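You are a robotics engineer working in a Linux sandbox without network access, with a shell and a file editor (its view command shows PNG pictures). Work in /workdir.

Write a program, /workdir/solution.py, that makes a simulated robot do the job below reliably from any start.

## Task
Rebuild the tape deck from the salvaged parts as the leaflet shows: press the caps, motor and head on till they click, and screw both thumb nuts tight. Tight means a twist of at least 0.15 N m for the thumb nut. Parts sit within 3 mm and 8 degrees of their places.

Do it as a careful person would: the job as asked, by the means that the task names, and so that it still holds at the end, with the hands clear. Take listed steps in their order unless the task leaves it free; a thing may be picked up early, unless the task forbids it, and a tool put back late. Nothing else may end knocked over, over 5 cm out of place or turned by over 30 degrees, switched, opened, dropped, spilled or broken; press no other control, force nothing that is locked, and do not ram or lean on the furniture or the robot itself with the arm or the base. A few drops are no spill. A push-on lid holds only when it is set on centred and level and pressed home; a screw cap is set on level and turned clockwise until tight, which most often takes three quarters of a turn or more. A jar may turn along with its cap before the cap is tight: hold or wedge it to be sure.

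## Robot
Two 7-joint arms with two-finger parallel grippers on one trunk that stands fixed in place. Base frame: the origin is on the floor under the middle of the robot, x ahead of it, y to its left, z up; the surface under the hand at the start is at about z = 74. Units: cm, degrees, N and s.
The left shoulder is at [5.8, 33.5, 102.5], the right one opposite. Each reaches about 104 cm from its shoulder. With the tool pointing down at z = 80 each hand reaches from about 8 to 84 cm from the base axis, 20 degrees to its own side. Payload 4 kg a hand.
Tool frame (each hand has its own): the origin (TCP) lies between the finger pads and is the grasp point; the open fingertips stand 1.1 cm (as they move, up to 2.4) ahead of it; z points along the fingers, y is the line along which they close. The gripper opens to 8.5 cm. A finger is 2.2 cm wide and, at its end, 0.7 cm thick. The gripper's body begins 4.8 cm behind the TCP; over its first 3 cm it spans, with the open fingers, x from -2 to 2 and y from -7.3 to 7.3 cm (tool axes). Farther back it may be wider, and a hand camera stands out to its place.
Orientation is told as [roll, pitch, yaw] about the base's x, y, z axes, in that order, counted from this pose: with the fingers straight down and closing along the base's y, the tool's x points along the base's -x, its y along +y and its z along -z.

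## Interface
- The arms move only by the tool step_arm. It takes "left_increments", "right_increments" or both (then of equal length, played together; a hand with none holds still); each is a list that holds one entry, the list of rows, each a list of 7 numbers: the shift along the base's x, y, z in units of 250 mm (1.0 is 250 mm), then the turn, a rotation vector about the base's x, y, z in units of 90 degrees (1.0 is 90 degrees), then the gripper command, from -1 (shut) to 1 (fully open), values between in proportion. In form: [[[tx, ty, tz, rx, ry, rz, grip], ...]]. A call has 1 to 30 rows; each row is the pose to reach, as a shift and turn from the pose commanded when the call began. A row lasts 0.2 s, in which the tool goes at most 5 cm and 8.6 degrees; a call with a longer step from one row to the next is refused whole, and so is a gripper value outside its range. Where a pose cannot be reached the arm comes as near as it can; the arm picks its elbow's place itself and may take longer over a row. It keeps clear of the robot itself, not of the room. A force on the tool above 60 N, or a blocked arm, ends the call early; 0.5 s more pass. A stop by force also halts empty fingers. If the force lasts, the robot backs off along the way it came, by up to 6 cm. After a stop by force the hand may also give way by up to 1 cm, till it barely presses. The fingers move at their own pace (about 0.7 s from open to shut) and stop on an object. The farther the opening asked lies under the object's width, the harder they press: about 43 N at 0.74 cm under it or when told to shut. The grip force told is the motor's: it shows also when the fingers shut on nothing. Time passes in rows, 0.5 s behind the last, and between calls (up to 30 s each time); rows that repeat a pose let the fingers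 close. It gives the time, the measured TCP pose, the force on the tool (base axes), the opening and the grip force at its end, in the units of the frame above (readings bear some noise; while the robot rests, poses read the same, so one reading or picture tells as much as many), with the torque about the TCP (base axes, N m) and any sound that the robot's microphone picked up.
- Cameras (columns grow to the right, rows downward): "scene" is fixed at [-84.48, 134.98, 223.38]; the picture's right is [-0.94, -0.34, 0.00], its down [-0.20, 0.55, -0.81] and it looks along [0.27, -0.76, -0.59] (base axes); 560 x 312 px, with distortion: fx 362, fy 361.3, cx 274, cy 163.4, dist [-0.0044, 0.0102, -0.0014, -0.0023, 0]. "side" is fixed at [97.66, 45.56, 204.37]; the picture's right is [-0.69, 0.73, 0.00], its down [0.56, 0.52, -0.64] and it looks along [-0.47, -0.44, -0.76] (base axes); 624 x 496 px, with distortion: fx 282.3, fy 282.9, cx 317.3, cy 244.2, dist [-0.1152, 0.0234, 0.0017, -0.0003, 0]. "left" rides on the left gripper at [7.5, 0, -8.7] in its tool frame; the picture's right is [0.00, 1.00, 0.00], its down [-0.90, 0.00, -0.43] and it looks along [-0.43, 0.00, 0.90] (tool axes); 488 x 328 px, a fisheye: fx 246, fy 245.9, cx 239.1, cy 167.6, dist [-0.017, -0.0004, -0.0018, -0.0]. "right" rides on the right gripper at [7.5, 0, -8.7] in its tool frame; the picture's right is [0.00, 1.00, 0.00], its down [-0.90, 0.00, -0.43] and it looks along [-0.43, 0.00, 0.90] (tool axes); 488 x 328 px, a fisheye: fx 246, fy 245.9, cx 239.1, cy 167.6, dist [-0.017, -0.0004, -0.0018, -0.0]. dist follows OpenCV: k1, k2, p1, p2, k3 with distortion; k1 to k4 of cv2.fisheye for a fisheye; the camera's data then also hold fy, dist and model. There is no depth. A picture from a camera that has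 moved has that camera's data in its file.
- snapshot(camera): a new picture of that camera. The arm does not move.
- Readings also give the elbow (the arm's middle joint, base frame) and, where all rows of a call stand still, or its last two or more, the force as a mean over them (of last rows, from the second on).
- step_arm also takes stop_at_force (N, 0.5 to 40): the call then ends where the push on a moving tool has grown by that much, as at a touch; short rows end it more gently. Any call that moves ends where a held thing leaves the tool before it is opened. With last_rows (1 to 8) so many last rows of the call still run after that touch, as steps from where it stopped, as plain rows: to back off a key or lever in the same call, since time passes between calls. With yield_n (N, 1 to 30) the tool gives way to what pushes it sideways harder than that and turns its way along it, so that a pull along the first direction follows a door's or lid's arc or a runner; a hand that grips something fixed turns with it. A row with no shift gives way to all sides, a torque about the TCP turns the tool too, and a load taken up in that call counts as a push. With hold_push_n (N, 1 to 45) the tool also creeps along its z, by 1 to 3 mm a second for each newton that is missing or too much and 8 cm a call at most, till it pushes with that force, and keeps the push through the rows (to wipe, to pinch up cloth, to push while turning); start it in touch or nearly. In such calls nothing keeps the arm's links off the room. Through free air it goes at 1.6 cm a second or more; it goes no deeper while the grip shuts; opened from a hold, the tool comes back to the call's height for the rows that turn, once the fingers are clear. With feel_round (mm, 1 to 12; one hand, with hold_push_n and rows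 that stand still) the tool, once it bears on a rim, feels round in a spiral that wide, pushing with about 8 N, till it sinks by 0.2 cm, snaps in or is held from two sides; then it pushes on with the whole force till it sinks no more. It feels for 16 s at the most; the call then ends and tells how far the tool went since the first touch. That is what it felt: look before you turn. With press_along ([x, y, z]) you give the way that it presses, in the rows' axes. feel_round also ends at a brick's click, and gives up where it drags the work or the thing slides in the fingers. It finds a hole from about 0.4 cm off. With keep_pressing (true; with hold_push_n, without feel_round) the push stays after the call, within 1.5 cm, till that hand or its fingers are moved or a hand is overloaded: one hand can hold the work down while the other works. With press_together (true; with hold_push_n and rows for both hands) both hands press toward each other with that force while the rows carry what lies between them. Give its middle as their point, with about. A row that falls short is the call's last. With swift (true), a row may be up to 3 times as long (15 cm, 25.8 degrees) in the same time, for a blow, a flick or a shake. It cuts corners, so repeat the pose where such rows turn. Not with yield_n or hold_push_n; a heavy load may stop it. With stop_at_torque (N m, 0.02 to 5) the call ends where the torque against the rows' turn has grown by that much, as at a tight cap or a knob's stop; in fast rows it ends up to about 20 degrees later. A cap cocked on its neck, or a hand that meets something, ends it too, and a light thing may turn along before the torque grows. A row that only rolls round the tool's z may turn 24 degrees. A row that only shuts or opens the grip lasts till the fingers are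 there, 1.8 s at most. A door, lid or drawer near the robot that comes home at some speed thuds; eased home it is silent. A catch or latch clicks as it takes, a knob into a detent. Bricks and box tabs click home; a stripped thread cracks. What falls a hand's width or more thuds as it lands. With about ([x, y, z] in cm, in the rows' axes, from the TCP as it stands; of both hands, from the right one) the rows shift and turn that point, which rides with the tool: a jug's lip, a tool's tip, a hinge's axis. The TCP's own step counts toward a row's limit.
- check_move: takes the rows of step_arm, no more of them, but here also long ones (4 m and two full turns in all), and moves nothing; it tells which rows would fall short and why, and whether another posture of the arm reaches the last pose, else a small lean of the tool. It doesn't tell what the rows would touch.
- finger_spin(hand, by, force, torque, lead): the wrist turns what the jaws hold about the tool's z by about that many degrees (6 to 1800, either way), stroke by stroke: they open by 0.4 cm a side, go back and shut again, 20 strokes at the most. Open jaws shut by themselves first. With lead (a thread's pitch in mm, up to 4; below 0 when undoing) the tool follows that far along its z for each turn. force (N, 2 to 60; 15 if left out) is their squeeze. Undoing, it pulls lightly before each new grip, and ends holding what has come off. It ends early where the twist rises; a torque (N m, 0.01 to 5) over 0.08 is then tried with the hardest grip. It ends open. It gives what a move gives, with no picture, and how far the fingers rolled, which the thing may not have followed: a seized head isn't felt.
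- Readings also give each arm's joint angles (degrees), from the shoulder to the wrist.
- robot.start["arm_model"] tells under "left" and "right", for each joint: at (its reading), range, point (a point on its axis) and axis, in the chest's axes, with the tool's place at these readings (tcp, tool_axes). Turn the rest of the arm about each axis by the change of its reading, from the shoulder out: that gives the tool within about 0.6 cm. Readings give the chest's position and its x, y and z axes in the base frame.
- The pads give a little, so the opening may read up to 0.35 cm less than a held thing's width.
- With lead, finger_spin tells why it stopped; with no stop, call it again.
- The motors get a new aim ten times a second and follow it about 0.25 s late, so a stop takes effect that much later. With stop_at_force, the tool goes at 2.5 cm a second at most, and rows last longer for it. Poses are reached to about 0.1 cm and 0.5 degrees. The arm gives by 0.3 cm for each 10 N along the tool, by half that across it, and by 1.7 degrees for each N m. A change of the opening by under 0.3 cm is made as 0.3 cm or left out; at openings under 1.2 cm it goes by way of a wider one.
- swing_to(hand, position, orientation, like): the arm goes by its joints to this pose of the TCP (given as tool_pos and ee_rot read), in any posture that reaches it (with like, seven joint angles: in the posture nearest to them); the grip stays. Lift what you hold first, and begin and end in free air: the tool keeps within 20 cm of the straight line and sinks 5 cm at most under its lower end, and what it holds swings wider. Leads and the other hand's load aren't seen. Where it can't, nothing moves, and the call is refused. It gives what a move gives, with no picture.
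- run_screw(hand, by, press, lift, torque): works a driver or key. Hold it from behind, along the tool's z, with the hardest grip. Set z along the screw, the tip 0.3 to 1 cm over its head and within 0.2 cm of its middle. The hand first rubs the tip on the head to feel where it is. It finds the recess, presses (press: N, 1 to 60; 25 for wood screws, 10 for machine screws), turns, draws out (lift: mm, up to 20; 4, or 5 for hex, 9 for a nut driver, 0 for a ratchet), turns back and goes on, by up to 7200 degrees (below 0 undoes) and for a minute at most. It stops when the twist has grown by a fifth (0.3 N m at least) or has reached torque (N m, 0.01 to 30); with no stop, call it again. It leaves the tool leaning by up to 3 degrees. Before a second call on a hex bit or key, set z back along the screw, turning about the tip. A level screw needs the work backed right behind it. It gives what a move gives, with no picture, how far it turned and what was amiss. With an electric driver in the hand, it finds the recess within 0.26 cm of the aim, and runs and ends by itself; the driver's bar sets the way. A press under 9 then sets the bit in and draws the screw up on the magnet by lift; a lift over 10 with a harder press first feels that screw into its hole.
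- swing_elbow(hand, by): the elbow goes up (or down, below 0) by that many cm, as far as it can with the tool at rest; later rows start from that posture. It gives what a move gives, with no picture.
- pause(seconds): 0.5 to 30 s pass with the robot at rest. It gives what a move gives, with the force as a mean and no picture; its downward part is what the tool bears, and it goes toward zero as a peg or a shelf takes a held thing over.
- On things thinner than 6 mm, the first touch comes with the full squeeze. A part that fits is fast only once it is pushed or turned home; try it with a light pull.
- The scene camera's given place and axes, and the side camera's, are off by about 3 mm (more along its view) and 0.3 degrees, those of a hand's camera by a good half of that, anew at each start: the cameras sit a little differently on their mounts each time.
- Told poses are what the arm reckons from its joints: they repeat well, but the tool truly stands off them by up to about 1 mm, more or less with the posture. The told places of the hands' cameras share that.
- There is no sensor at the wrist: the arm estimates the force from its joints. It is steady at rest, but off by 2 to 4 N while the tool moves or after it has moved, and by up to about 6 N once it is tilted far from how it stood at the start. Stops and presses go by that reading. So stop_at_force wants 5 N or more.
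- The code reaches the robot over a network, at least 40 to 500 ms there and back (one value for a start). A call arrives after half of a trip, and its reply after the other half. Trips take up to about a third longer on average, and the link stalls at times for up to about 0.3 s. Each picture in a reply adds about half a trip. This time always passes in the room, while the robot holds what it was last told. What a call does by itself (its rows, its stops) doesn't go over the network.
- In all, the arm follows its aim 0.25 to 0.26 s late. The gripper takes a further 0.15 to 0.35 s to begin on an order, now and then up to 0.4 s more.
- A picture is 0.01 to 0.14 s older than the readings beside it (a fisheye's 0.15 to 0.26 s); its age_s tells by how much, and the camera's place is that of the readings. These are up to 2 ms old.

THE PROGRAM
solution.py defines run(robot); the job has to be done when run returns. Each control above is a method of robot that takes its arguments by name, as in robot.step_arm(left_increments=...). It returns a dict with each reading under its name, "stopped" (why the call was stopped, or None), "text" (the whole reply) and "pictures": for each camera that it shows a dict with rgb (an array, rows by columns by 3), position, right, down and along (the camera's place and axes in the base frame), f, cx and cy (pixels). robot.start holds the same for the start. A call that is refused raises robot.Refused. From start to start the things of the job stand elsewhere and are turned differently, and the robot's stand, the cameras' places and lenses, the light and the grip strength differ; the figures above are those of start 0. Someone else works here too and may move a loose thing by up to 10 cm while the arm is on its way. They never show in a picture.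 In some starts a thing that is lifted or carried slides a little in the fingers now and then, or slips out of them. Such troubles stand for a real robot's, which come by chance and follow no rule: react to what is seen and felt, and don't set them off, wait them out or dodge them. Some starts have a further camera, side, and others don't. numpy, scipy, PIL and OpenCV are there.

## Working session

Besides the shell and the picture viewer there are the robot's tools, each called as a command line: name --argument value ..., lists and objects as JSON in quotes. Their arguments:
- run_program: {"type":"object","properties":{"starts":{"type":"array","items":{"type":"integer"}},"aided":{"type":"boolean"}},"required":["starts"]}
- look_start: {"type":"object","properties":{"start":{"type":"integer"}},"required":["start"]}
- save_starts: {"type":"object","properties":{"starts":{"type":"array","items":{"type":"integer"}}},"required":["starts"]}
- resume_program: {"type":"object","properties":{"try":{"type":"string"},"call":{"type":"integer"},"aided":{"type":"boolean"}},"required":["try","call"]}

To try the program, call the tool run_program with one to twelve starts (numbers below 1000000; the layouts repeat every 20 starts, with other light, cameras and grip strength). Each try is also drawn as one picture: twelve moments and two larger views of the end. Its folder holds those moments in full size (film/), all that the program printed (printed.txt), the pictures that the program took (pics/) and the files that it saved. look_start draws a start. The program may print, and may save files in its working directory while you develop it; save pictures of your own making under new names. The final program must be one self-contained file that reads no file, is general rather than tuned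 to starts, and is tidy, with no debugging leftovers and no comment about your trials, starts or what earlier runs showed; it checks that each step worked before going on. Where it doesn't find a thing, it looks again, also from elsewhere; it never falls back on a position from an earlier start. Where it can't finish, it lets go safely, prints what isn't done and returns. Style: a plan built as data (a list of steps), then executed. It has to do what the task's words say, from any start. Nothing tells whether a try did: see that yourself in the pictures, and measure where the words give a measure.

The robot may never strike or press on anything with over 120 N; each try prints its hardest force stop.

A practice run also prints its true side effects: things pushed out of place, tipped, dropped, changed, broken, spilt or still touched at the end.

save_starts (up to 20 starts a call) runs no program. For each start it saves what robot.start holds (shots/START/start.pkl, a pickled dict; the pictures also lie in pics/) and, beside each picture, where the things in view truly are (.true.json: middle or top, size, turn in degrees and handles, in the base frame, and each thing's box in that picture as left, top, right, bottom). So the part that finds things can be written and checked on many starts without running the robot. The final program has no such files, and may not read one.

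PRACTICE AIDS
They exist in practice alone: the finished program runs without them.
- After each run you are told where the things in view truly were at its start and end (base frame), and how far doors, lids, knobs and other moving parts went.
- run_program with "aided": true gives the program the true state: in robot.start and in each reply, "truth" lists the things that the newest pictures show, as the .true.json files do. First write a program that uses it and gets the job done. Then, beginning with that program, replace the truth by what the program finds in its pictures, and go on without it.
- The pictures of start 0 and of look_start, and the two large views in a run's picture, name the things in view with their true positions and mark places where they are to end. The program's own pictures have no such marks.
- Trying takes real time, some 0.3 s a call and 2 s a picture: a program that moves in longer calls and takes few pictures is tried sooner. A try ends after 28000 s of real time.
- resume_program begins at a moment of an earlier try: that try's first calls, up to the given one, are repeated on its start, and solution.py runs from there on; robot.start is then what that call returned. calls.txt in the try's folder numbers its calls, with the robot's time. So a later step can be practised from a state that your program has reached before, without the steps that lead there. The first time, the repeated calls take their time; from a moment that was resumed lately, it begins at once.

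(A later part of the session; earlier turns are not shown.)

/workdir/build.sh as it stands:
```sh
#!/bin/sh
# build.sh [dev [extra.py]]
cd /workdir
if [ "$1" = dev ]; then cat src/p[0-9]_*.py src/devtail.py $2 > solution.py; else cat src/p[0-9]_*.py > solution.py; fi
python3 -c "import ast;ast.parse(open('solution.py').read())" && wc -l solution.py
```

run_program --starts '[112,113,114,115,116,117,118,119,120,121,122,123]' --aided false

```text
start 112: the program ran to its end; ended at 591 s after 301 calls; force stops 0; side effects: none; picture: runs/027_start112/film.png
truly, at the start (base frame, cm): reel table middle [45.1, 28.5, 75.1], turned -22.0 degrees; idler gear middle [44.8, 4.8, 75.0], turned 180.0 degrees; guide roller middle [47.4, 12.2, 75.2], turned 31.0 degrees; reel table middle [53.5, 30.6, 75.1], turned -82.0 degrees; idler gear middle [52.9, 43.4, 75.0], turned 74.0 degrees; guide roller middle [53.9, -16.3, 75.2], turned 17.0 degrees; cam gear middle [44.5, 19.9, 75.0], turned 83.0 degrees; capstan flywheel middle [77.0, -37.2, 75.1], turned -48.0 degrees; pinch roller middle [44.4, -34.9, 75.0], turned -27.0 degrees; lower drum middle [55.6, -22.4, 74.9], turned -13.0 degrees; upper drum middle [64.6, -17.4, 74.8], turned 106.0 degrees; cross brace middle [72.5, 34.0, 75.8], turned -90.0 degrees; loading motor middle [76.6, 2.1, 75.2], turned -76.0 degrees; audio head middle [43.2, -8.6, 74.8], turned 20.0 degrees; drum cap middle [54.9, -39.7, 74.7], turned 10.0 degrees; reel cap middle [65.9, 27.9, 74.6], turned -152.0 degrees
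truly, at the end (base frame, cm): reel table middle [45.1, 28.5, 75.1], turned -22.0 degrees; idler gear middle [44.8, 4.8, 75.0], turned 180.0 degrees; guide roller middle [47.4, 12.2, 75.2], turned 31.0 degrees; reel table middle [53.5, 30.6, 75.1], turned -82.0 degrees; idler gear middle [58.0, 6.8, 77.6], turned 72.0 degrees; guide roller middle [53.9, -16.3, 75.2], turned 17.0 degrees; cam gear middle [44.5, 19.9, 75.0], turned 83.0 degrees; capstan flywheel middle [77.0, -37.2, 75.1], turned -48.0 degrees; pinch roller middle [44.4, -34.9, 75.0], turned -27.0 degrees; lower drum middle [55.6, -22.4, 74.9], turned -13.0 degrees; upper drum middle [64.6, -17.4, 74.8], turned 106.0 degrees; cross brace middle [72.5, 34.0, 75.8], turned -90.0 degrees; loading motor middle [76.6, 2.1, 75.2], turned -76.0 degrees; audio head middle [43.2, -8.6, 74.8], turned 20.0 degrees; drum cap middle [54.9, -39.7, 74.7], turned 10.0 degrees; reel cap middle [65.9, 27.9, 74.6], turned -152.0 degrees
idler gear: it is not where it was
idler gear: it was not found standing as it came
Stopped at the idler gear: it was not found
Not done: idler gear, reel table, reel table, reel cap, reel cap, motor, cam gear, flywheel, audio head, pinch roller, guide roller, guide roller, lower drum, upper drum, drum cap, cross brace, thumb nut, thumb nut

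start 113: the program ran to its end; ended at 1862 s after 799 calls; force stops 0; side effects: none; picture: runs/027_start113/film.png
truly, at the start (base frame, cm): reel table middle [23.2, 27.0, 75.1], turned 113.0 degrees; idler gear middle [55.4, 11.0, 75.0], turned 62.0 degrees; guide roller middle [50.9, -8.2, 75.2], turned -52.0 degrees; reel table middle [35.3, 45.5, 75.1], turned -121.0 degrees; idler gear middle [64.2, 47.3, 75.0], turned -91.0 degrees; guide roller middle [27.3, -5.1, 75.2], turned 73.0 degrees; cam gear middle [26.5, 38.7, 75.0], turned -115.0 degrees; capstan flywheel middle [24.0, -25.3, 75.1], turned 108.0 degrees; pinch roller middle [46.7, -14.0, 75.0], turned 171.0 degrees; lower drum middle [26.5, 2.0, 74.9], turned 59.0 degrees; upper drum middle [41.9, -40.1, 74.8], turned 134.0 degrees; cross brace middle [52.5, 39.0, 75.8], turned -90.0 degrees; loading motor middle [44.5, 35.4, 75.2], turned 164.0 degrees; audio head middle [24.9, -12.5, 74.8], turned -179.0 degrees; drum cap middle [36.8, -15.5, 74.7], turned 170.0 degrees; reel cap middle [39.2, 29.9, 74.6], turned 78.0 degrees
truly, at the end (base frame, cm): reel table middle [38.0, 16.2, 77.7], turned 114.0 degrees; idler gear middle [38.0, 11.8, 77.6], turned 67.0 degrees; reel table middle [38.0, 3.8, 77.7], turned -89.0 degrees; idler gear middle [38.0, 8.2, 77.6], turned -120.0 degrees; guide roller middle [43.8, 15.8, 77.8], turned 74.0 degrees; cam gear middle [47.4, 19.5, 77.6], turned -144.0 degrees; capstan flywheel middle [47.7, 0.0, 77.7], turned 150.0 degrees; lower drum middle [46.4, 10.5, 77.5], turned 59.0 degrees; upper drum middle [46.4, 10.5, 79.2], turned 134.0 degrees; cross brace middle [38.1, 10.0, 81.0], turned -90.0 degrees; loading motor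 middle [42.0, 20.5, 78.4], turned -69.0 degrees; thumb nut middle [38.0, 21.8, 82.1], turned 150.0 degrees
idler gear: the fingers did not close on it
idler gear: it is not where it was
The tape deck is rebuilt.

start 114: the program ran to its end; ended at 1716 s after 624 calls; force stops 0; side effects: none; picture: runs/027_start114/film.png
truly, at the start (base frame, cm): reel table middle [40.0, 4.7, 75.1], turned 133.0 degrees; idler gear middle [70.1, 6.6, 75.0], turned -17.0 degrees; guide roller middle [39.2, 11.7, 75.2], turned 90.0 degrees; reel table middle [50.1, 33.1, 75.1], turned -15.0 degrees; idler gear middle [49.9, 43.4, 75.0], turned -99.0 degrees; guide roller middle [44.4, -11.2, 75.2], turned 172.0 degrees; cam gear middle [43.3, 24.6, 75.0], turned -88.0 degrees; capstan flywheel middle [47.4, -36.0, 75.1], turned 69.0 degrees; pinch roller middle [47.6, -28.6, 75.0], turned 92.0 degrees; lower drum middle [66.7, -35.6, 74.9], turned -20.0 degrees; upper drum middle [47.0, -19.7, 74.8], turned -26.0 degrees; cross brace middle [67.5, 34.0, 75.8], turned -90.0 degrees; loading motor middle [58.5, 36.8, 75.2], turned 172.0 degrees; audio head middle [35.5, -11.3, 74.8], turned -174.0 degrees; drum cap middle [54.4, -43.0, 74.7], turned 62.0 degrees; reel cap middle [72.6, 23.8, 74.6], turned 137.0 degrees
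truly, at the end (base frame, cm): reel table middle [53.0, -1.2, 77.7], turned 133.0 degrees; idler gear middle [53.1, 6.8, 77.6], turned -21.0 degrees; guide roller middle [58.8, 10.8, 77.8], turned 91.0 degrees; reel table middle [53.0, 11.2, 77.7], turned -16.0 degrees; idler gear middle [53.0, 3.2, 77.6], turned -99.0 degrees; guide roller middle [58.8, 0.2, 77.8], turned 173.0 degrees; cam gear middle [62.5, 14.5, 77.6], turned -83.0 degrees; capstan flywheel middle [62.6, -5.0, 77.7], turned 99.0 degrees; pinch roller middle [57.6, -4.8, 77.6], turned 168.0 degrees; lower drum middle [61.4, 5.5, 77.5], turned -21.0 degrees; upper drum middle [61.5, 5.5, 79.2], turned -30.0 degrees; cross brace middle [53.0, 5.1, 81.0], turned -90.0 degrees; loading motor middle [57.0, 15.5, 78.4], turned -43.0 degrees; audio head middle [63.2, 0.2, 77.9], turned 90.0 degrees; drum cap middle [61.4, 5.5, 80.8], turned 62.0 degrees
The tape deck is rebuilt.

start 115: the program ran to its end; ended at 1443 s after 718 calls; force stops 0; side effects: none; picture: runs/027_start115/film.png
truly, at the start (base frame, cm): reel table middle [43.6, 19.6, 75.1], turned -161.0 degrees; idler gear middle [78.5, 16.8, 75.0], turned 44.0 degrees; guide roller middle [63.4, -49.3, 75.2], turned 157.0 degrees; reel table middle [33.3, 18.4, 75.1], turned -87.0 degrees; idler gear middle [53.3, 17.5, 75.0], turned -108.0 degrees; guide roller middle [63.8, -26.2, 75.2], turned 166.0 degrees; cam gear middle [39.3, 32.3, 75.0], turned 99.0 degrees; capstan flywheel middle [44.4, -38.9, 75.1], turned -39.0 degrees; pinch roller middle [45.6, -24.2, 75.0], turned 45.0 degrees; lower drum middle [58.9, -37.1, 74.9], turned 135.0 degrees; upper drum middle [34.6, -56.0, 74.8], turned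 78.0 degrees; cross brace middle [62.5, 24.0, 75.8], turned -90.0 degrees; loading motor middle [64.0, -0.7, 75.2], turned 33.0 degrees; audio head middle [36.2, -40.5, 74.8], turned -151.0 degrees; drum cap middle [35.7, -14.5, 74.7], turned -76.0 degrees; reel cap middle [39.0, -5.7, 74.6], turned 6.0 degrees
truly, at the end (base frame, cm): reel table middle [48.1, 1.2, 77.7], turned -159.0 degrees; idler gear middle [48.0, -6.8, 77.6], turned 48.0 degrees; guide roller middle [53.8, -9.8, 77.8], turned 156.0 degrees; reel table middle [48.1, -11.2, 77.7], turned -117.0 degrees; idler gear middle [48.0, -3.2, 77.6], turned -108.0 degrees; guide roller middle [53.9, 0.8, 77.8], turned -163.0 degrees; cam gear middle [57.4, 4.5, 77.6], turned 98.0 degrees; capstan flywheel middle [57.7, -15.0, 77.7], turned -40.0 degrees; pinch roller middle [52.5, -14.7, 77.6], turned 106.0 degrees; lower drum middle [56.4, -4.5, 77.5], turned 135.0 degrees; upper drum middle [56.4, -4.5, 79.2], turned 75.0 degrees; cross brace middle [48.0, -5.1, 81.0], turned -90.0 degrees; loading motor middle [52.0, 5.5, 78.4], turned 31.0 degrees; audio head middle [58.2, -9.8, 77.9], turned 90.0 degrees; drum cap middle [56.4, -4.5, 80.8], turned -77.0 degrees; thumb nut middle [71.0, -20.0, 75.2], turned 17.0 degrees
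idler gear: the fingers did not close on it
idler gear: it is not where it was
thumb nut: it slipped out of the fingers
Stopped at the thumb nut: no hand can take it
Not done: thumb nut

start 116: the program ran to its end; ended at 1570 s after 640 calls; force stops 0; side effects: none; picture: runs/027_start116/film.png
truly, at the start (base frame, cm): reel table middle [55.5, 27.0, 75.1], turned 171.0 degrees; idler gear middle [43.1, 39.4, 75.0], turned -92.0 degrees; guide roller middle [33.1, -7.2, 75.2], turned -47.0 degrees; reel table middle [36.9, 19.8, 75.1], turned -82.0 degrees; idler gear middle [66.0, 12.5, 75.0], turned -149.0 degrees; guide roller middle [47.8, -30.6, 75.2], turned 158.0 degrees; cam gear middle [51.4, 35.5, 75.0], turned 39.0 degrees; capstan flywheel middle [61.1, -41.6, 75.1], turned 124.0 degrees; pinch roller middle [53.5, -17.6, 75.0], turned -49.0 degrees; lower drum middle [43.9, -23.5, 74.9], turned -108.0 degrees; upper drum middle [35.6, 1.1, 74.8], turned -23.0 degrees; cross brace middle [62.5, 29.0, 75.8], turned -90.0 degrees; loading motor middle [33.9, 12.6, 75.2], turned 85.0 degrees; audio head middle [67.5, -5.1, 74.8], turned 96.0 degrees; drum cap middle [37.3, -16.0, 74.7], turned 133.0 degrees; reel cap middle [47.9, 27.1, 74.6], turned -170.0 degrees
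truly, at the end (base frame, cm): reel table middle [48.0, 6.2, 77.7], turned 172.0 degrees; idler gear middle [48.1, -1.8, 77.6], turned -92.0 degrees; guide roller middle [53.8, 5.8, 77.8], turned -47.0 degrees; reel table middle [48.0, -6.2, 77.7], turned -112.0 degrees; idler gear middle [48.1, 1.8, 77.6], turned -150.0 degrees; guide roller middle [53.8, -4.8, 77.8], turned 159.0 degrees; cam gear middle [57.4, 9.5, 77.6], turned 40.0 degrees; capstan flywheel middle [57.6, -10.0, 77.7], turned 154.0 degrees; lower drum middle [56.4, 0.5, 77.5], turned -135.0 degrees; upper drum middle [56.4, 0.5, 79.2], turned -23.0 degrees; cross brace middle [48.1, 0.0, 81.0], turned -90.0 degrees; loading motor middle [52.0, 10.5, 78.4], turned -150.0 degrees; audio head middle [58.2, -4.8, 77.9], turned -90.0 degrees; drum cap middle [56.4, 0.5, 80.8], turned 133.0 degrees
The tape deck is rebuilt.

start 117: the program ran to its end; ended at 1663 s after 660 calls; force stops 1, the hardest at 60 N; side effects: none; picture: runs/027_start117/film.png
truly, at the start (base frame, cm): reel table middle [47.6, 30.8, 75.1], turned -93.0 degrees; idler gear middle [47.5, 19.4, 75.0], turned 172.0 degrees; guide roller middle [37.4, -24.1, 75.2], turned -129.0 degrees; reel table middle [37.0, 13.1, 75.1], turned 125.0 degrees; idler gear middle [55.6, 33.3, 75.0], turned -152.0 degrees; guide roller middle [57.8, -43.9, 75.2], turned -21.0 degrees; cam gear middle [53.8, 21.5, 75.0], turned -3.0 degrees; capstan flywheel middle [36.9, -16.6, 75.1], turned -180.0 degrees; pinch roller middle [43.9, -38.8, 75.0], turned 69.0 degrees; lower drum middle [64.8, -24.7, 74.9], turned 8.0 degrees; upper drum middle [37.5, -32.3, 74.8], turned 65.0 degrees; cross brace middle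 [62.5, 24.0, 75.8], turned -90.0 degrees; loading motor middle [66.5, 3.8, 75.2], turned -93.0 degrees; audio head middle [48.5, -25.8, 74.8], turned -126.0 degrees; drum cap middle [33.2, -45.7, 74.7], turned -56.0 degrees; reel cap middle [37.9, -1.3, 74.6], turned -34.0 degrees
truly, at the end (base frame, cm): reel table middle [48.0, -11.2, 77.7], turned -92.0 degrees; idler gear middle [48.1, -3.2, 77.6], turned 171.0 degrees; guide roller middle [53.9, 0.8, 77.8], turned -127.0 degrees; reel table middle [48.0, 1.2, 77.7], turned 125.0 degrees; idler gear middle [48.0, -6.8, 77.6], turned -156.0 degrees; guide roller middle [53.8, -9.8, 77.8], turned -22.0 degrees; cam gear middle [57.4, 4.5, 77.6], turned -2.0 degrees; capstan flywheel middle [57.6, -15.0, 77.7], turned 180.0 degrees; pinch roller middle [52.4, -14.8, 77.6], turned 129.0 degrees; lower drum middle [56.4, -4.5, 77.5], turned 22.0 degrees; upper drum middle [56.5, -4.5, 79.2], turned 60.0 degrees; cross brace middle [48.1, -5.1, 81.0], turned -90.0 degrees; loading motor middle [52.0, 5.5, 78.4], turned 171.0 degrees; audio head middle [58.2, -9.8, 77.9], turned 91.0 degrees; drum cap middle [56.4, -4.5, 80.8], turned -55.0 degrees; thumb nut middle [48.0, 6.8, 82.1], turned 87.0 degrees
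reel table: the fingers did not close on it
reel table: it is not where it was
The tape deck is rebuilt.

start 118: the program ran to its end; ended at 1774 s after 686 calls; force stops 0; side effects: none; picture: runs/027_start118/film.png
truly, at the start (base frame, cm): reel table middle [30.7, 10.0, 75.1], turned -31.0 degrees; idler gear middle [40.9, 25.0, 75.0], turned -51.0 degrees; guide roller middle [43.8, -26.7, 75.2], turned 171.0 degrees; reel table middle [29.1, 27.5, 75.1], turned -158.0 degrees; idler gear middle [47.8, 14.5, 75.0], turned 53.0 degrees; guide roller middle [48.0, -56.3, 75.2], turned 142.0 degrees; cam gear middle [51.0, 31.7, 75.0], turned 50.0 degrees; capstan flywheel middle [59.1, -34.7, 75.1], turned -98.0 degrees; pinch roller middle [50.8, -26.6, 75.0], turned -74.0 degrees; lower drum middle [31.0, -0.1, 74.9], turned -179.0 degrees; upper drum middle [59.0, -23.4, 74.8], turned -37.0 degrees; cross brace middle [57.5, 24.0, 75.8], turned -90.0 degrees; loading motor middle [39.8, 18.9, 75.2], turned 156.0 degrees; audio head middle [36.2, -24.5, 74.8], turned -179.0 degrees; drum cap middle [52.2, -40.9, 74.7], turned -111.0 degrees; reel cap middle [62.1, -4.6, 74.6], turned -62.0 degrees
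truly, at the end (base frame, cm): reel table middle [43.0, 1.3, 77.7], turned -61.0 degrees; idler gear middle [43.1, -6.8, 77.6], turned -52.0 degrees; guide roller middle [48.8, 0.8, 77.8], turned 171.0 degrees; reel table middle [43.0, -11.1, 77.7], turned -174.0 degrees; idler gear middle [43.1, -3.2, 77.6], turned 53.0 degrees; guide roller middle [48.8, -9.8, 77.8], turned 141.0 degrees; cam gear middle [52.4, 4.5, 77.6], turned 36.0 degrees; capstan flywheel middle [52.7, -15.0, 77.7], turned -83.0 degrees; lower drum middle [51.5, -4.4, 77.5], turned 151.0 degrees; upper drum middle [51.4, -4.5, 79.2], turned -32.0 degrees; cross brace middle [43.0, -5.0, 81.0], turned -90.0 degrees; loading motor middle [47.0, 5.5, 78.4], turned -52.0 degrees; audio head middle [53.2, -9.8, 77.9], turned 90.0 degrees; drum cap middle [51.4, -4.5, 80.8], turned -111.0 degrees
The tape deck is rebuilt.

start 119: the program ran to its end; ended at 1532 s after 648 calls; force stops 0; side effects: none; picture: runs/027_start119/film.png
truly, at the start (base frame, cm): reel table middle [34.9, 4.2, 75.1], turned 45.0 degrees; idler gear middle [49.7, 27.7, 75.0], turned -158.0 degrees; guide roller middle [51.7, -28.5, 75.2], turned -178.0 degrees; reel table middle [37.5, 32.6, 75.1], turned 108.0 degrees; idler gear middle [55.8, 31.7, 75.0], turned -160.0 degrees; guide roller middle [42.4, -52.5, 75.2], turned -17.0 degrees; cam gear middle [50.4, 20.4, 75.0], turned 81.0 degrees; capstan flywheel middle [40.9, -27.6, 75.1], turned 57.0 degrees; pinch roller middle [58.9, -22.1, 75.0], turned 153.0 degrees; lower drum middle [39.2, -41.3, 74.9], turned 51.0 degrees; upper drum middle [33.6, -14.6, 74.8], turned -95.0 degrees; cross brace middle [62.5, 24.0, 75.8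], turned -90.0 degrees; loading motor middle [34.9, -5.4, 75.2], turned -145.0 degrees; audio head middle [69.7, -29.8, 74.8], turned 173.0 degrees; drum cap middle [51.3, -23.6, 74.7], turned -145.0 degrees; reel cap middle [54.5, 13.6, 74.6], turned 123.0 degrees
truly, at the end (base frame, cm): reel table middle [48.1, -11.2, 77.7], turned 46.0 degrees; idler gear middle [48.0, -3.2, 77.6], turned -158.0 degrees; guide roller middle [53.8, 0.9, 77.8], turned -178.0 degrees; reel table middle [48.0, 1.2, 77.7], turned 112.0 degrees; idler gear middle [48.1, -6.8, 77.6], turned -158.0 degrees; guide roller middle [53.8, -9.7, 77.8], turned -19.0 degrees; cam gear middle [57.4, 4.5, 77.6], turned 81.0 degrees; capstan flywheel middle [57.7, -15.0, 77.7], turned 42.0 degrees; pinch roller middle [52.5, -14.8, 77.6], turned 94.0 degrees; lower drum middle [56.4, -4.4, 77.5], turned 66.0 degrees; upper drum middle [56.4, -4.5, 79.2], turned -96.0 degrees; cross brace middle [48.0, -5.0, 81.0], turned -90.0 degrees; audio head middle [58.2, -9.8, 77.9], turned -90.0 degrees; drum cap middle [56.4, -4.5, 80.8], turned -144.0 degrees
idler gear: the fingers did not close on it
idler gear: it is not where it was
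The tape deck is rebuilt.

start 120: the program ran to its end; ended at 1871 s after 689 calls; force stops 0; side effects: none; picture: runs/027_start120/film.png
truly, at the start (base frame, cm): reel table middle [75.7, 16.1, 75.1], turned -100.0 degrees; idler gear middle [46.5, 18.4, 75.0], turned -99.0 degrees; guide roller middle [46.6, -17.0, 75.2], turned 2.0 degrees; reel table middle [55.1, 45.6, 75.1], turned 100.0 degrees; idler gear middle [51.8, 33.3, 75.0], turned 48.0 degrees; guide roller middle [44.1, -26.2, 75.2], turned 83.0 degrees; cam gear middle [53.1, 24.2, 75.0], turned 92.0 degrees; capstan flywheel middle [59.0, -27.9, 75.1], turned -60.0 degrees; pinch roller middle [56.9, -38.0, 75.0], turned -31.0 degrees; lower drum middle [48.4, 0.5, 74.9], turned 85.0 degrees; upper drum middle [75.8, -21.1, 74.8], turned -11.0 degrees; cross brace middle [72.5, 34.0, 75.8], turned -90.0 degrees; loading motor middle [66.7, 40.2, 75.2], turned 113.0 degrees; audio head middle [44.6, -8.7, 74.8], turned -3.0 degrees; drum cap middle [48.4, 10.2, 74.7], turned -37.0 degrees; reel cap middle [45.9, 48.2, 74.6], turned -59.0 degrees
truly, at the end (base frame, cm): reel table middle [58.0, 11.2, 77.7], turned -130.0 degrees; idler gear middle [58.0, 6.8, 77.6], turned -101.0 degrees; guide roller middle [63.8, 10.8, 77.8], turned 2.0 degrees; reel table middle [58.0, -1.2, 77.7], turned 102.0 degrees; idler gear middle [58.0, 3.2, 77.6], turned 48.0 degrees; guide roller middle [63.8, 0.3, 77.8], turned 82.0 degrees; cam gear middle [67.4, 14.5, 77.6], turned 93.0 degrees; capstan flywheel middle [67.6, -4.9, 77.7], turned -46.0 degrees; pinch roller middle [62.5, -4.8, 77.6], turned -90.0 degrees; lower drum middle [66.5, 5.5, 77.5], turned 145.0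 degrees; upper drum middle [66.4, 5.5, 79.2], turned 1.0 degrees; cross brace middle [58.0, 5.0, 81.0], turned -90.0 degrees; loading motor middle [62.0, 15.5, 78.4], turned -54.0 degrees; audio head middle [68.2, 0.2, 77.9], turned -90.0 degrees; drum cap middle [66.4, 5.5, 80.8], turned -37.0 degrees; thumb nut middle [58.0, -6.8, 82.1], turned -8.0 degrees
guide roller: a move was refused (it found no way there; nothing moved)
The tape deck is rebuilt.

start 121: the program ran to its end; ended at 1633 s after 745 calls; force stops 0; side effects: none; picture: runs/027_start121/film.png
truly, at the start (base frame, cm): reel table middle [35.0, 34.8, 75.1], turned 100.0 degrees; idler gear middle [60.9, 16.7, 75.0], turned -94.0 degrees; guide roller middle [31.5, 10.5, 75.2], turned 155.0 degrees; reel table middle [45.0, 31.1, 75.1], turned 108.0 degrees; idler gear middle [65.0, 33.8, 75.0], turned 101.0 degrees; guide roller middle [31.5, -41.0, 75.2], turned 61.0 degrees; cam gear middle [42.4, 41.0, 75.0], turned -18.0 degrees; capstan flywheel middle [43.2, -34.1, 75.1], turned 5.0 degrees; pinch roller middle [55.8, -15.3, 75.0], turned -15.0 degrees; lower drum middle [44.2, -17.3, 74.9], turned -154.0 degrees; upper drum middle [59.1, -22.6, 74.8], turned -40.0 degrees; cross brace middle [57.5, 34.0, 75.8], turned -90.0 degrees; loading motor middle [36.3, 49.5, 75.2], turned 49.0 degrees; audio head middle [32.8, -22.3, 74.8], turned -155.0 degrees; drum cap middle [61.9, -13.3, 74.7], turned -75.0 degrees; reel cap middle [27.5, 27.0, 74.6], turned 66.0 degrees
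truly, at the end (base frame, cm): reel table middle [43.0, -1.2, 77.7], turned 83.0 degrees; idler gear middle [43.0, 6.8, 77.6], turned -94.0 degrees; reel table middle [43.0, 11.2, 77.7], turned 112.0 degrees; idler gear middle [43.0, 3.3, 77.6], turned 102.0 degrees; guide roller middle [48.8, 0.3, 77.8], turned 59.0 degrees; cam gear middle [52.4, 14.5, 77.6], turned -18.0 degrees; capstan flywheel middle [52.6, -4.9, 77.7], turned 36.0 degrees; pinch roller middle [47.5, -4.8, 77.6], turned -16.0 degrees; lower drum middle [51.4, 5.6, 77.5], turned 163.0 degrees; upper drum middle [51.4, 5.5, 79.2], turned -45.0 degrees; cross brace middle [42.9, 5.1, 81.0], turned -90.0 degrees; loading motor middle [47.0, 15.5, 78.4], turned -56.0 degrees; audio head middle [53.2, 0.2, 77.9], turned 90.0 degrees; thumb nut middle [43.0, -6.8, 82.1], turned 26.0 degrees
idler gear: the fingers did not close on it
idler gear: it is not where it was
audio head: it did not go on
The tape deck is rebuilt.

start 122: the program ran to its end; ended at 1519 s after 659 calls; force stops 0; side effects: none; picture: runs/027_start122/film.png
truly, at the start (base frame, cm): reel table middle [34.8, -3.9, 75.1], turned 174.0 degrees; idler gear middle [48.7, 12.9, 75.0], turned -82.0 degrees; guide roller middle [49.6, -28.6, 75.2], turned -122.0 degrees; reel table middle [41.0, 30.6, 75.1], turned -140.0 degrees; idler gear middle [43.4, 17.7, 75.0], turned -85.0 degrees; guide roller middle [54.9, -53.0, 75.2], turned -169.0 degrees; cam gear middle [56.2, 22.7, 75.0], turned -18.0 degrees; capstan flywheel middle [38.9, -30.3, 75.1], turned 152.0 degrees; pinch roller middle [63.0, -50.8, 75.0], turned -149.0 degrees; lower drum middle [50.9, -38.1, 74.9], turned 9.0 degrees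; upper drum middle [64.5, -37.6, 74.8], turned -139.0 degrees; cross brace middle [62.5, 19.0, 75.8], turned -90.0 degrees; loading motor middle [81.3, 15.0, 75.2], turned 80.0 degrees; audio head middle [38.5, -54.5, 74.8], turned 170.0 degrees; drum cap middle [66.2, -15.8, 74.7], turned 150.0 degrees; reel cap middle [50.6, 7.1, 74.6], turned -47.0 degrees
truly, at the end (base frame, cm): idler gear middle [48.0, -8.2, 77.6], turned -80.0 degrees; guide roller middle [53.8, -4.2, 77.8], turned -121.0 degrees; reel table middle [48.0, -16.2, 77.7], turned -140.0 degrees; idler gear middle [48.0, -11.8, 77.6], turned -85.0 degrees; guide roller middle [53.8, -14.8, 77.8], turned -169.0 degrees; cam gear middle [57.4, -0.5, 77.6], turned -18.0 degrees; capstan flywheel middle [57.7, -20.0, 77.7], turned 151.0 degrees; pinch roller middle [52.5, -19.8, 77.6], turned -90.0 degrees; lower drum middle [56.4, -9.4, 77.5], turned -19.0 degrees; upper drum middle [56.5, -9.5, 79.2], turned -120.0 degrees; cross brace middle [48.0, -9.9, 81.0], turned -90.0 degrees; loading motor middle [52.0, 0.5, 78.4], turned 103.0 degrees; audio head middle [58.2, -14.8, 77.9], turned 90.0 degrees; drum cap middle [56.4, -9.5, 80.8], turned 151.0 degrees; thumb nut middle [48.0, -21.8, 82.1], turned -20.0 degrees; thumb nut middle [48.0, 1.8, 82.1], turned -6.0 degrees
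reel cap: the fingers did not close on it
reel cap: it is not where it was
The tape deck is rebuilt.

start 123: the program ran to its end; ended at 1542 s after 663 calls; force stops 0; side effects: none; picture: runs/027_start123/film.png
truly, at the start (base frame, cm): reel table middle [35.1, 32.6, 75.1], turned -32.0 degrees; idler gear middle [31.9, -3.9, 75.0], turned -109.0 degrees; guide roller middle [35.6, -17.1, 75.2], turned -93.0 degrees; reel table middle [44.8, 30.9, 75.1], turned -69.0 degrees; idler gear middle [40.9, 46.0, 75.0], turned 174.0 degrees; guide roller middle [34.5, -13.1, 75.2], turned 68.0 degrees; cam gear middle [32.3, 43.0, 75.0], turned -29.0 degrees; capstan flywheel middle [30.4, -39.0, 75.1], turned 58.0 degrees; pinch roller middle [41.7, -13.1, 75.0], turned -105.0 degrees; lower drum middle [55.2, -17.2, 74.9], turned -162.0 degrees; upper drum middle [66.3, -21.2, 74.8], turned 73.0 degrees; cross brace middle [57.5, 34.0, 75.8], turned -90.0 degrees; loading motor middle [52.9, 48.6, 75.2], turned -64.0 degrees; audio head middle [30.8, 4.1, 74.8], turned -44.0 degrees; drum cap middle [57.7, -30.4, 74.7], turned -12.0 degrees; reel cap middle [60.5, 5.5, 74.6], turned 61.0 degrees
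truly, at the end (base frame, cm): reel table middle [43.0, -1.2, 77.7], turned -53.0 degrees; idler gear middle [43.1, 6.8, 77.6], turned -111.0 degrees; guide roller middle [48.9, 0.2, 77.8], turned -93.0 degrees; reel table middle [43.0, 11.2, 77.7], turned -68.0 degrees; idler gear middle [43.1, 3.2, 77.6], turned 174.0 degrees; guide roller middle [48.8, 10.8, 77.8], turned 68.0 degrees; cam gear middle [52.4, 14.5, 77.6], turned -24.0 degrees; capstan flywheel middle [52.6, -4.9, 77.7], turned 30.0 degrees; pinch roller middle [47.5, -4.8, 77.6], turned -166.0 degrees; lower drum middle [51.4, 5.5, 77.5], turned -149.0 degrees; upper drum middle [51.4, 5.5, 79.2], turned 73.0 degrees; cross brace middle [43.0, 5.0, 81.0], turned -90.0 degrees; loading motor middle [47.0, 15.5, 78.4], turned 132.0 degrees; audio head middle [53.2, 0.2, 77.9], turned -90.0 degrees; drum cap middle [51.4, 5.5, 80.8], turned -12.0 degrees
The tape deck is rebuilt.
```

```bash
cd /workdir; cp solution.py solution_027.py; cp -r src src_bak_027; ls runs/027_start112 runs/027_start112/pics | head -30; sed -n 1,5p runs/027_start112/calls.txt | cut -c1-300; grep -n -i "force" runs/027_start117/calls.txt | head -5 | cut -c1-300
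```

```text
runs/027_start112:
calls.txt
film
film.png
pics
printed.txt
solution.py

runs/027_start112/pics:
000_left.json
000_left.png
000_right.json
000_right.png
000_scene.json
000_scene.png
000_side.json
000_side.png
006_left.json
006_left.png
010_left.json
010_left.png
013_left.json
013_left.png
017_left.json
017_left.png
023_right.json
023_right.png
027_right.json
027_right.png
030_right.json
1 3.5 s swing_to
2 4.6 s step_arm
3 10.9 s swing_to
4 12.1 s step_arm
5 12.4 s snapshot
```

View /workdir/runs/027_start112/film.png

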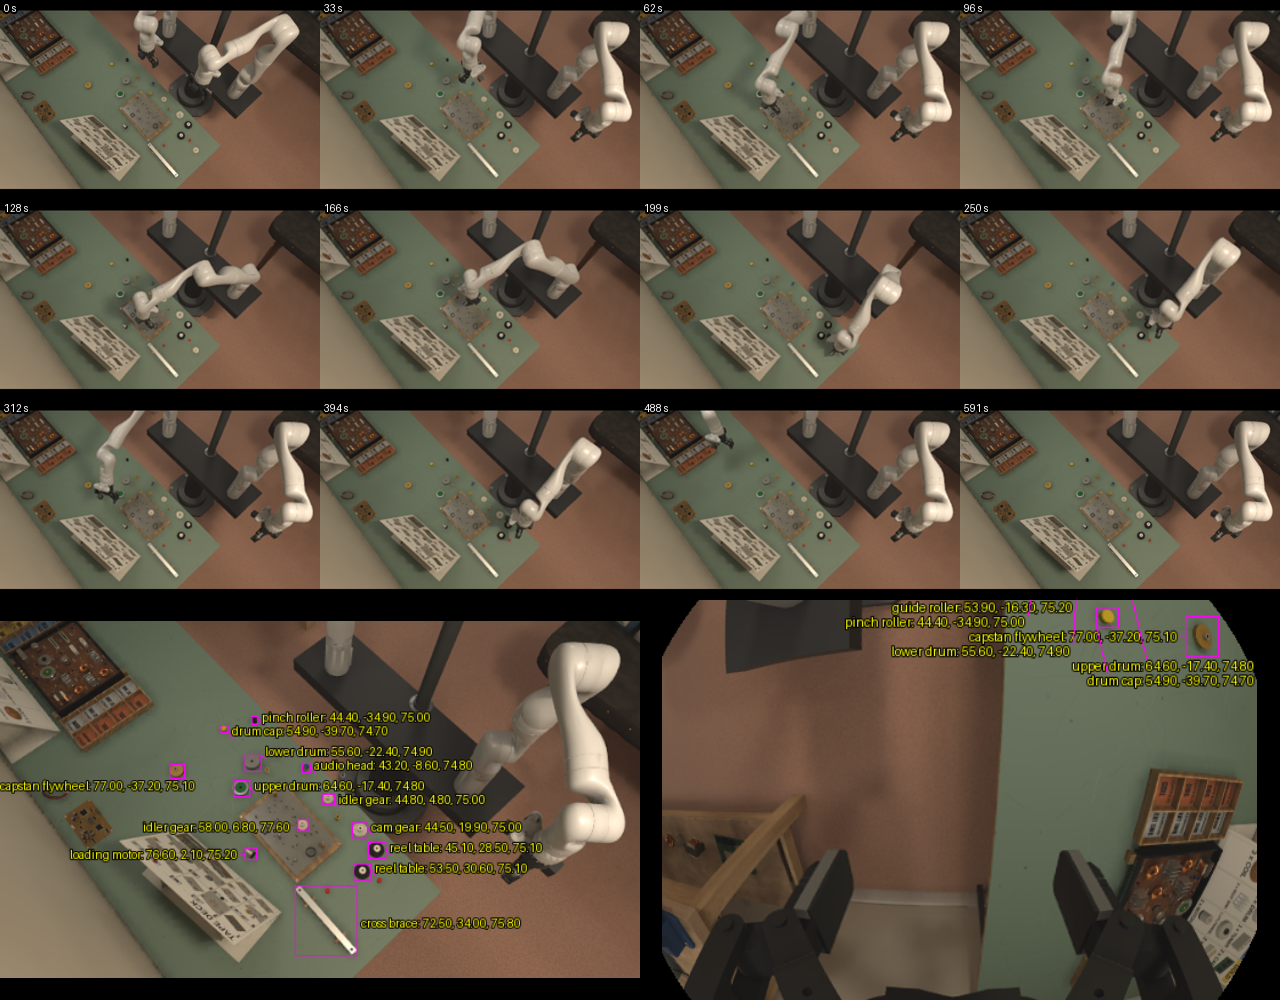

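```bash
cd /workdir; ./build.sh dev
```

```text
2269 solution.py
```

run_program --starts '[112,115,117,120,121]' --aided true

```text
start 112: the program ran to its end; ended at 601 s after 302 calls; force stops 0; side effects: none; picture: runs/028_start112/film.png
truly, at the start (base frame, cm): reel table middle [45.1, 28.5, 75.1], turned -22.0 degrees; idler gear middle [44.8, 4.8, 75.0], turned 180.0 degrees; guide roller middle [47.4, 12.2, 75.2], turned 31.0 degrees; reel table middle [53.5, 30.6, 75.1], turned -82.0 degrees; idler gear middle [52.9, 43.4, 75.0], turned 74.0 degrees; guide roller middle [53.9, -16.3, 75.2], turned 17.0 degrees; cam gear middle [44.5, 19.9, 75.0], turned 83.0 degrees; capstan flywheel middle [77.0, -37.2, 75.1], turned -48.0 degrees; pinch roller middle [44.4, -34.9, 75.0], turned -27.0 degrees; lower drum middle [55.6, -22.4, 74.9], turned -13.0 degrees; upper drum middle [64.6, -17.4, 74.8], turned 106.0 degrees; cross brace middle [72.5, 34.0, 75.8], turned -90.0 degrees; loading motor middle [76.6, 2.1, 75.2], turned -76.0 degrees; audio head middle [43.2, -8.6, 74.8], turned 20.0 degrees; drum cap middle [54.9, -39.7, 74.7], turned 10.0 degrees; reel cap middle [65.9, 27.9, 74.6], turned -152.0 degrees
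truly, at the end (base frame, cm): reel table middle [45.1, 28.5, 75.1], turned -22.0 degrees; idler gear middle [44.8, 4.8, 75.0], turned 180.0 degrees; reel table middle [53.5, 30.6, 75.1], turned -82.0 degrees; idler gear middle [58.0, 6.8, 77.6], turned 72.0 degrees; guide roller middle [53.9, -16.3, 75.2], turned 17.0 degrees; cam gear middle [44.5, 19.9, 75.0], turned 83.0 degrees; capstan flywheel middle [77.0, -37.2, 75.1], turned -48.0 degrees; pinch roller middle [44.4, -34.9, 75.0], turned -27.0 degrees; lower drum middle [55.6, -22.4, 74.9], turned -13.0 degrees; upper drum middle [64.6, -17.4, 74.8], turned 106.0 degrees; cross brace middle [72.5, 34.0, 75.8], turned -90.0 degrees; loading motor middle [76.6, 2.1, 75.2], turned -76.0 degrees; audio head middle [43.2, -8.6, 74.8], turned 20.0 degrees; drum cap middle [54.9, -39.7, 74.7], turned 10.0 degrees; reel cap middle [65.9, 27.9, 74.6], turned -152.0 degrees; thumb nut middle [49.1, -4.3, 74.7], turned -115.0 degrees
[78] idler gear: it is not where it was
[183] idler gear: it was not found standing as it came
[299] Stopped at the idler gear: it was not found
[302] Not done: idler gear, reel table, reel table, reel cap, reel cap, motor, cam gear, flywheel, audio head, pinch roller, guide roller, guide roller, lower drum, upper drum, drum cap, cross brace, thumb nut, thumb nut
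[302] pics 83 cpu 38 real 440

start 115: the program ran to its end; ended at 1659 s after 746 calls; force stops 0; side effects: none; picture: runs/028_start115/film.png
truly, at the start (base frame, cm): reel table middle [43.6, 19.6, 75.1], turned -161.0 degrees; idler gear middle [78.5, 16.8, 75.0], turned 44.0 degrees; guide roller middle [63.4, -49.3, 75.2], turned 157.0 degrees; reel table middle [33.3, 18.4, 75.1], turned -87.0 degrees; idler gear middle [53.3, 17.5, 75.0], turned -108.0 degrees; guide roller middle [63.8, -26.2, 75.2], turned 166.0 degrees; cam gear middle [39.3, 32.3, 75.0], turned 99.0 degrees; capstan flywheel middle [44.4, -38.9, 75.1], turned -39.0 degrees; pinch roller middle [45.6, -24.2, 75.0], turned 45.0 degrees; lower drum middle [58.9, -37.1, 74.9], turned 135.0 degrees; upper drum middle [34.6, -56.0, 74.8], turned 78.0 degrees; cross brace middle [62.5, 24.0, 75.8], turned -90.0 degrees; loading motor middle [64.0, -0.7, 75.2], turned 33.0 degrees; audio head middle [36.2, -40.5, 74.8], turned -151.0 degrees; drum cap middle [35.7, -14.5, 74.7], turned -76.0 degrees; reel cap middle [39.0, -5.7, 74.6], turned 6.0 degrees
truly, at the end (base frame, cm): reel table middle [48.0, 1.2, 77.7], turned -159.0 degrees; idler gear middle [48.0, -6.8, 77.6], turned 44.0 degrees; guide roller middle [53.8, -9.8, 77.8], turned 157.0 degrees; reel table middle [48.0, -11.2, 77.7], turned -116.0 degrees; idler gear middle [48.1, -3.2, 77.6], turned -112.0 degrees; guide roller middle [53.8, 0.8, 77.8], turned 164.0 degrees; cam gear middle [57.5, 4.5, 77.6], turned 98.0 degrees; capstan flywheel middle [57.6, -15.0, 77.7], turned -39.0 degrees; pinch roller middle [52.5, -14.8, 77.6], turned 45.0 degrees; lower drum middle [56.5, -4.5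, 77.5], turned 150.0 degrees; upper drum middle [56.4, -4.5, 79.2], turned 75.0 degrees; cross brace middle [48.1, -5.1, 81.0], turned -90.0 degrees; loading motor middle [52.0, 5.5, 78.4], turned 47.0 degrees; audio head middle [58.2, -9.8, 77.9], turned 90.0 degrees; drum cap middle [56.4, -4.5, 80.8], turned -103.0 degrees; thumb nut middle [48.0, -16.8, 82.1], turned -43.0 degrees
[144] reel table: the fingers did not close on it
[150] reel table: it is not where it was
[461] audio head: it did not go on
[746] The tape deck is rebuilt.
[746] pics 92 cpu 76 real 1401

start 117: the program ran to its end; ended at 1717 s after 692 calls; force stops 0; side effects: none; picture: runs/028_start117/film.png
truly, at the start (base frame, cm): reel table middle [47.6, 30.8, 75.1], turned -93.0 degrees; idler gear middle [47.5, 19.4, 75.0], turned 172.0 degrees; guide roller middle [37.4, -24.1, 75.2], turned -129.0 degrees; reel table middle [37.0, 13.1, 75.1], turned 125.0 degrees; idler gear middle [55.6, 33.3, 75.0], turned -152.0 degrees; guide roller middle [57.8, -43.9, 75.2], turned -21.0 degrees; cam gear middle [53.8, 21.5, 75.0], turned -3.0 degrees; capstan flywheel middle [36.9, -16.6, 75.1], turned -180.0 degrees; pinch roller middle [43.9, -38.8, 75.0], turned 69.0 degrees; lower drum middle [64.8, -24.7, 74.9], turned 8.0 degrees; upper drum middle [37.5, -32.3, 74.8], turned 65.0 degrees; cross brace middle [62.5, 24.0, 75.8], turned -90.0 degrees; loading motor middle [66.5, 3.8, 75.2], turned -93.0 degrees; audio head middle [48.5, -25.8, 74.8], turned -126.0 degrees; drum cap middle [33.2, -45.7, 74.7], turned -56.0 degrees; reel cap middle [37.9, -1.3, 74.6], turned -34.0 degrees
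truly, at the end (base frame, cm): reel table middle [48.0, -11.2, 77.7], turned -93.0 degrees; idler gear middle [48.0, -3.2, 77.6], turned 171.0 degrees; guide roller middle [53.8, 0.7, 77.8], turned -128.0 degrees; reel table middle [48.0, 1.2, 77.7], turned 125.0 degrees; idler gear middle [48.1, -6.8, 77.6], turned -155.0 degrees; guide roller middle [53.9, -9.8, 77.8], turned -22.0 degrees; cam gear middle [57.4, 4.5, 77.6], turned -2.0 degrees; capstan flywheel middle [57.6, -15.0, 77.7], turned 180.0 degrees; pinch roller middle [52.5, -14.8, 77.6], turned 68.0 degrees; lower drum middle [56.4, -4.5, 77.5], turned 21.0 degrees; upper drum middle [56.5, -4.5, 79.2], turned 61.0 degrees; cross brace middle [48.1, -5.0, 81.0], turned -90.0 degrees; loading motor middle [52.0, 5.5, 78.4], turned 166.0 degrees; audio head middle [58.2, -9.8, 77.9], turned 91.0 degrees; drum cap middle [56.4, -4.5, 80.8], turned -56.0 degrees; thumb nut middle [48.0, 6.8, 82.1], turned 88.0 degrees
[207] reel cap: the fingers did not close on it
[213] reel cap: it is not where it was
[375] audio head: it did not go on
[692] The tape deck is rebuilt.
[692] pics 87 cpu 56 real 1425

start 120: the program ran to its end; ended at 1883 s after 689 calls; force stops 0; side effects: none; picture: runs/028_start120/film.png
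truly, at the start (base frame, cm): reel table middle [75.7, 16.1, 75.1], turned -100.0 degrees; idler gear middle [46.5, 18.4, 75.0], turned -99.0 degrees; guide roller middle [46.6, -17.0, 75.2], turned 2.0 degrees; reel table middle [55.1, 45.6, 75.1], turned 100.0 degrees; idler gear middle [51.8, 33.3, 75.0], turned 48.0 degrees; guide roller middle [44.1, -26.2, 75.2], turned 83.0 degrees; cam gear middle [53.1, 24.2, 75.0], turned 92.0 degrees; capstan flywheel middle [59.0, -27.9, 75.1], turned -60.0 degrees; pinch roller middle [56.9, -38.0, 75.0], turned -31.0 degrees; lower drum middle [48.4, 0.5, 74.9], turned 85.0 degrees; upper drum middle [75.8, -21.1, 74.8], turned -11.0 degrees; cross brace middle [72.5, 34.0, 75.8], turned -90.0 degrees; loading motor middle [66.7, 40.2, 75.2], turned 113.0 degrees; audio head middle [44.6, -8.7, 74.8], turned -3.0 degrees; drum cap middle [48.4, 10.2, 74.7], turned -37.0 degrees; reel cap middle [45.9, 48.2, 74.6], turned -59.0 degrees
truly, at the end (base frame, cm): reel table middle [58.0, 11.2, 77.7], turned -129.0 degrees; idler gear middle [58.1, 6.8, 77.6], turned -100.0 degrees; guide roller middle [63.8, 10.8, 77.8], turned 2.0 degrees; reel table middle [58.1, -1.2, 77.7], turned 101.0 degrees; idler gear middle [58.1, 3.2, 77.6], turned 49.0 degrees; guide roller middle [63.8, 0.3, 77.8], turned 83.0 degrees; cam gear middle [67.5, 14.5, 77.6], turned 93.0 degrees; capstan flywheel middle [67.6, -5.0, 77.7], turned -45.0 degrees; pinch roller middle [62.5, -4.9, 77.6], turned -89.0 degrees; lower drum middle [66.5, 5.5, 77.5], turned 145.0 degrees; upper drum middle [66.5, 5.5, 79.2], turned 2.0 degrees; cross brace middle [58.1, 4.9, 81.0], turned -90.0 degrees; loading motor middle [62.0, 15.5, 78.4],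 turned -154.0 degrees; audio head middle [68.2, 0.2, 77.9], turned -90.0 degrees; drum cap middle [66.4, 5.5, 80.8], turned -33.0 degrees; reel cap middle [58.0, -1.2, 79.5], turned -60.0 degrees
[689] The tape deck is rebuilt.
[689] pics 82 cpu 56 real 1477

start 121: the program ran to its end; ended at 1582 s after 710 calls; force stops 0; side effects: none; picture: runs/028_start121/film.png
truly, at the start (base frame, cm): reel table middle [35.0, 34.8, 75.1], turned 100.0 degrees; idler gear middle [60.9, 16.7, 75.0], turned -94.0 degrees; guide roller middle [31.5, 10.5, 75.2], turned 155.0 degrees; reel table middle [45.0, 31.1, 75.1], turned 108.0 degrees; idler gear middle [65.0, 33.8, 75.0], turned 101.0 degrees; guide roller middle [31.5, -41.0, 75.2], turned 61.0 degrees; cam gear middle [42.4, 41.0, 75.0], turned -18.0 degrees; capstan flywheel middle [43.2, -34.1, 75.1], turned 5.0 degrees; pinch roller middle [55.8, -15.3, 75.0], turned -15.0 degrees; lower drum middle [44.2, -17.3, 74.9], turned -154.0 degrees; upper drum middle [59.1, -22.6, 74.8], turned -40.0 degrees; cross brace middle [57.5, 34.0, 75.8], turned -90.0 degrees; loading motor middle [36.3, 49.5, 75.2], turned 49.0 degrees; audio head middle [32.8, -22.3, 74.8], turned -155.0 degrees; drum cap middle [61.9, -13.3, 74.7], turned -75.0 degrees; reel cap middle [27.5, 27.0, 74.6], turned 66.0 degrees
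truly, at the end (base frame, cm): reel table middle [43.0, -1.2, 77.7], turned 83.0 degrees; idler gear middle [43.0, 6.9, 77.6], turned -93.0 degrees; reel table middle [43.0, 11.3, 77.7], turned 112.0 degrees; idler gear middle [43.0, 3.2, 77.6], turned 102.0 degrees; guide roller middle [48.8, 0.3, 77.8], turned 60.0 degrees; cam gear middle [52.4, 14.5, 77.6], turned -18.0 degrees; capstan flywheel middle [52.6, -4.9, 77.7], turned 36.0 degrees; pinch roller middle [47.5, -4.8, 77.6], turned -16.0 degrees; lower drum middle [51.4, 5.5, 77.5], turned 163.0 degrees; upper drum middle [51.4, 5.5, 79.2], turned -45.0 degrees; cross brace middle [43.0, 5.0, 81.0], turned -90.0 degrees; loading motor middle [47.0, 15.5, 78.4], turned -62.0 degrees; audio head middle [53.2, 0.2, 77.9], turned 90.0 degrees; thumb nut middle [43.0, -6.8, 82.1], turned 20.0 degrees
[411] audio head: it did not go on
[710] The tape deck is rebuilt.
[710] pics 87 cpu 69 real 1361
```

```bash
cd /workdir; awk '$1<200' runs/028_start112/trace.txt | cut -c1-210 | head -70
```

```text
73 plan idler gear at [44.9   4.74 75.  ] lean 0: left final pick (90, 0) held [0.   0.   3.17] open 3.1 put (90, 0) [58.09  6.76 79.76] cruise 84.0 0.4s
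78 !! idler gear: it is not where it was
79 plan idler gear at [52.83 43.3  75.  ] lean 0: left final pick (90, 0) held [0.   0.   3.17] open 3.1 put (90, 0) [58.09  6.76 79.76] cruise 87.5 0.2s
83 plan idler gear at [52.89 43.3  75.  ] lean 0: left final pick (90, 0) held [0.   0.   3.17] open 3.1 put (90, 0) [58.09  6.76 79.76] cruise 87.5 0.2s
91    in hand [ 0.01 -0.12  3.14] from [ 0.02 -0.13  3.14] w 1.52
96    seated d=[-0.12  0.03 -0.05] F=[1.1 0.9 2.9] 
102    pressed proud=-0.00 
107    look_at [76.71  1.96 75.25] (8,) [74.67  5.41 82.15]
111    look_at [83.32 24.16 75.2 ] (8,) [79.94 26.07 82.19]
115    look_at [48.07 18.94 74.  ] (17,) [45.18 20.59 90.97]
118    look_at [66.07 18.98 74.  ] (17,) [63.17 20.56 91.03]
121    look_at [48.04 32.94 74.  ] (17,) [45.17 34.63 91.  ]
124    look_at [66.04 32.98 74.  ] (17,) [63.22 34.66 91.07]
127    look_at [84.04 33.01 74.  ] (17,) [75.21 38.12 88.02]
130    look_at [48.01 46.94 74.  ] (17,) [45.2  48.55 90.91]
133    look_at [66.01 46.98 74.  ] (17,) [63.16 48.6  91.13]
136    look_at [84.01 47.01 74.  ] (17,) [75.14 52.14 88.08]
139    look_at [48.09  4.94 74.  ] (17,) [45.26  6.63 90.91]
142    look_at [66.09  4.98 74.  ] (17,) [63.25  6.66 90.99]
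145    look_at [84.09  5.01 74.  ] (17,) [75.29 10.02 88.03]
150    look_at [48.12 -9.06 74.  ] (17,) [ 45.32 -10.72  91.02]
153    look_at [66.12 -9.02 74.  ] (17,) [ 63.27 -10.67  91.  ]
156    look_at [84.12 -8.99 74.  ] (17,) [ 75.32 -14.09  87.92]
159    look_at [ 48.15 -23.06  74.  ] (17,) [ 45.34 -24.74  90.98]
162    look_at [ 66.15 -23.02  74.  ] (17,) [ 63.3  -24.68  91.04]
165    look_at [ 84.15 -22.99  74.  ] (17,) [ 75.43 -28.1   88.03]
168    look_at [ 48.18 -37.06  74.  ] (17,) [ 45.36 -38.76  90.99]
171    look_at [ 66.18 -37.02  74.  ] (17,) [ 63.37 -38.74  91.03]
174    look_at [ 84.18 -36.99  74.  ] (17,) [ 75.39 -42.1   87.99]
177    look_at [ 48.21 -51.06  74.  ] (17,) [ 45.37 -52.74  90.99]
180    look_at [ 66.21 -51.02  74.  ] (17,) [ 63.38 -52.75  91.08]
183    look_at [ 84.21 -50.99  74.  ] (17,) [ 74.03 -50.97  87.99]
183 !! idler gear: it was not found standing as it came
186    look_at [46.25  5.78 75.2 ] (8,) [45.67  5.77 83.16]
190    look_at [44.04  6.03 75.2 ] (8,) [43.36  6.03 83.12]
196    look_at [82.28 23.75 75.2 ] (8,) [80.28 27.13 82.21]
```

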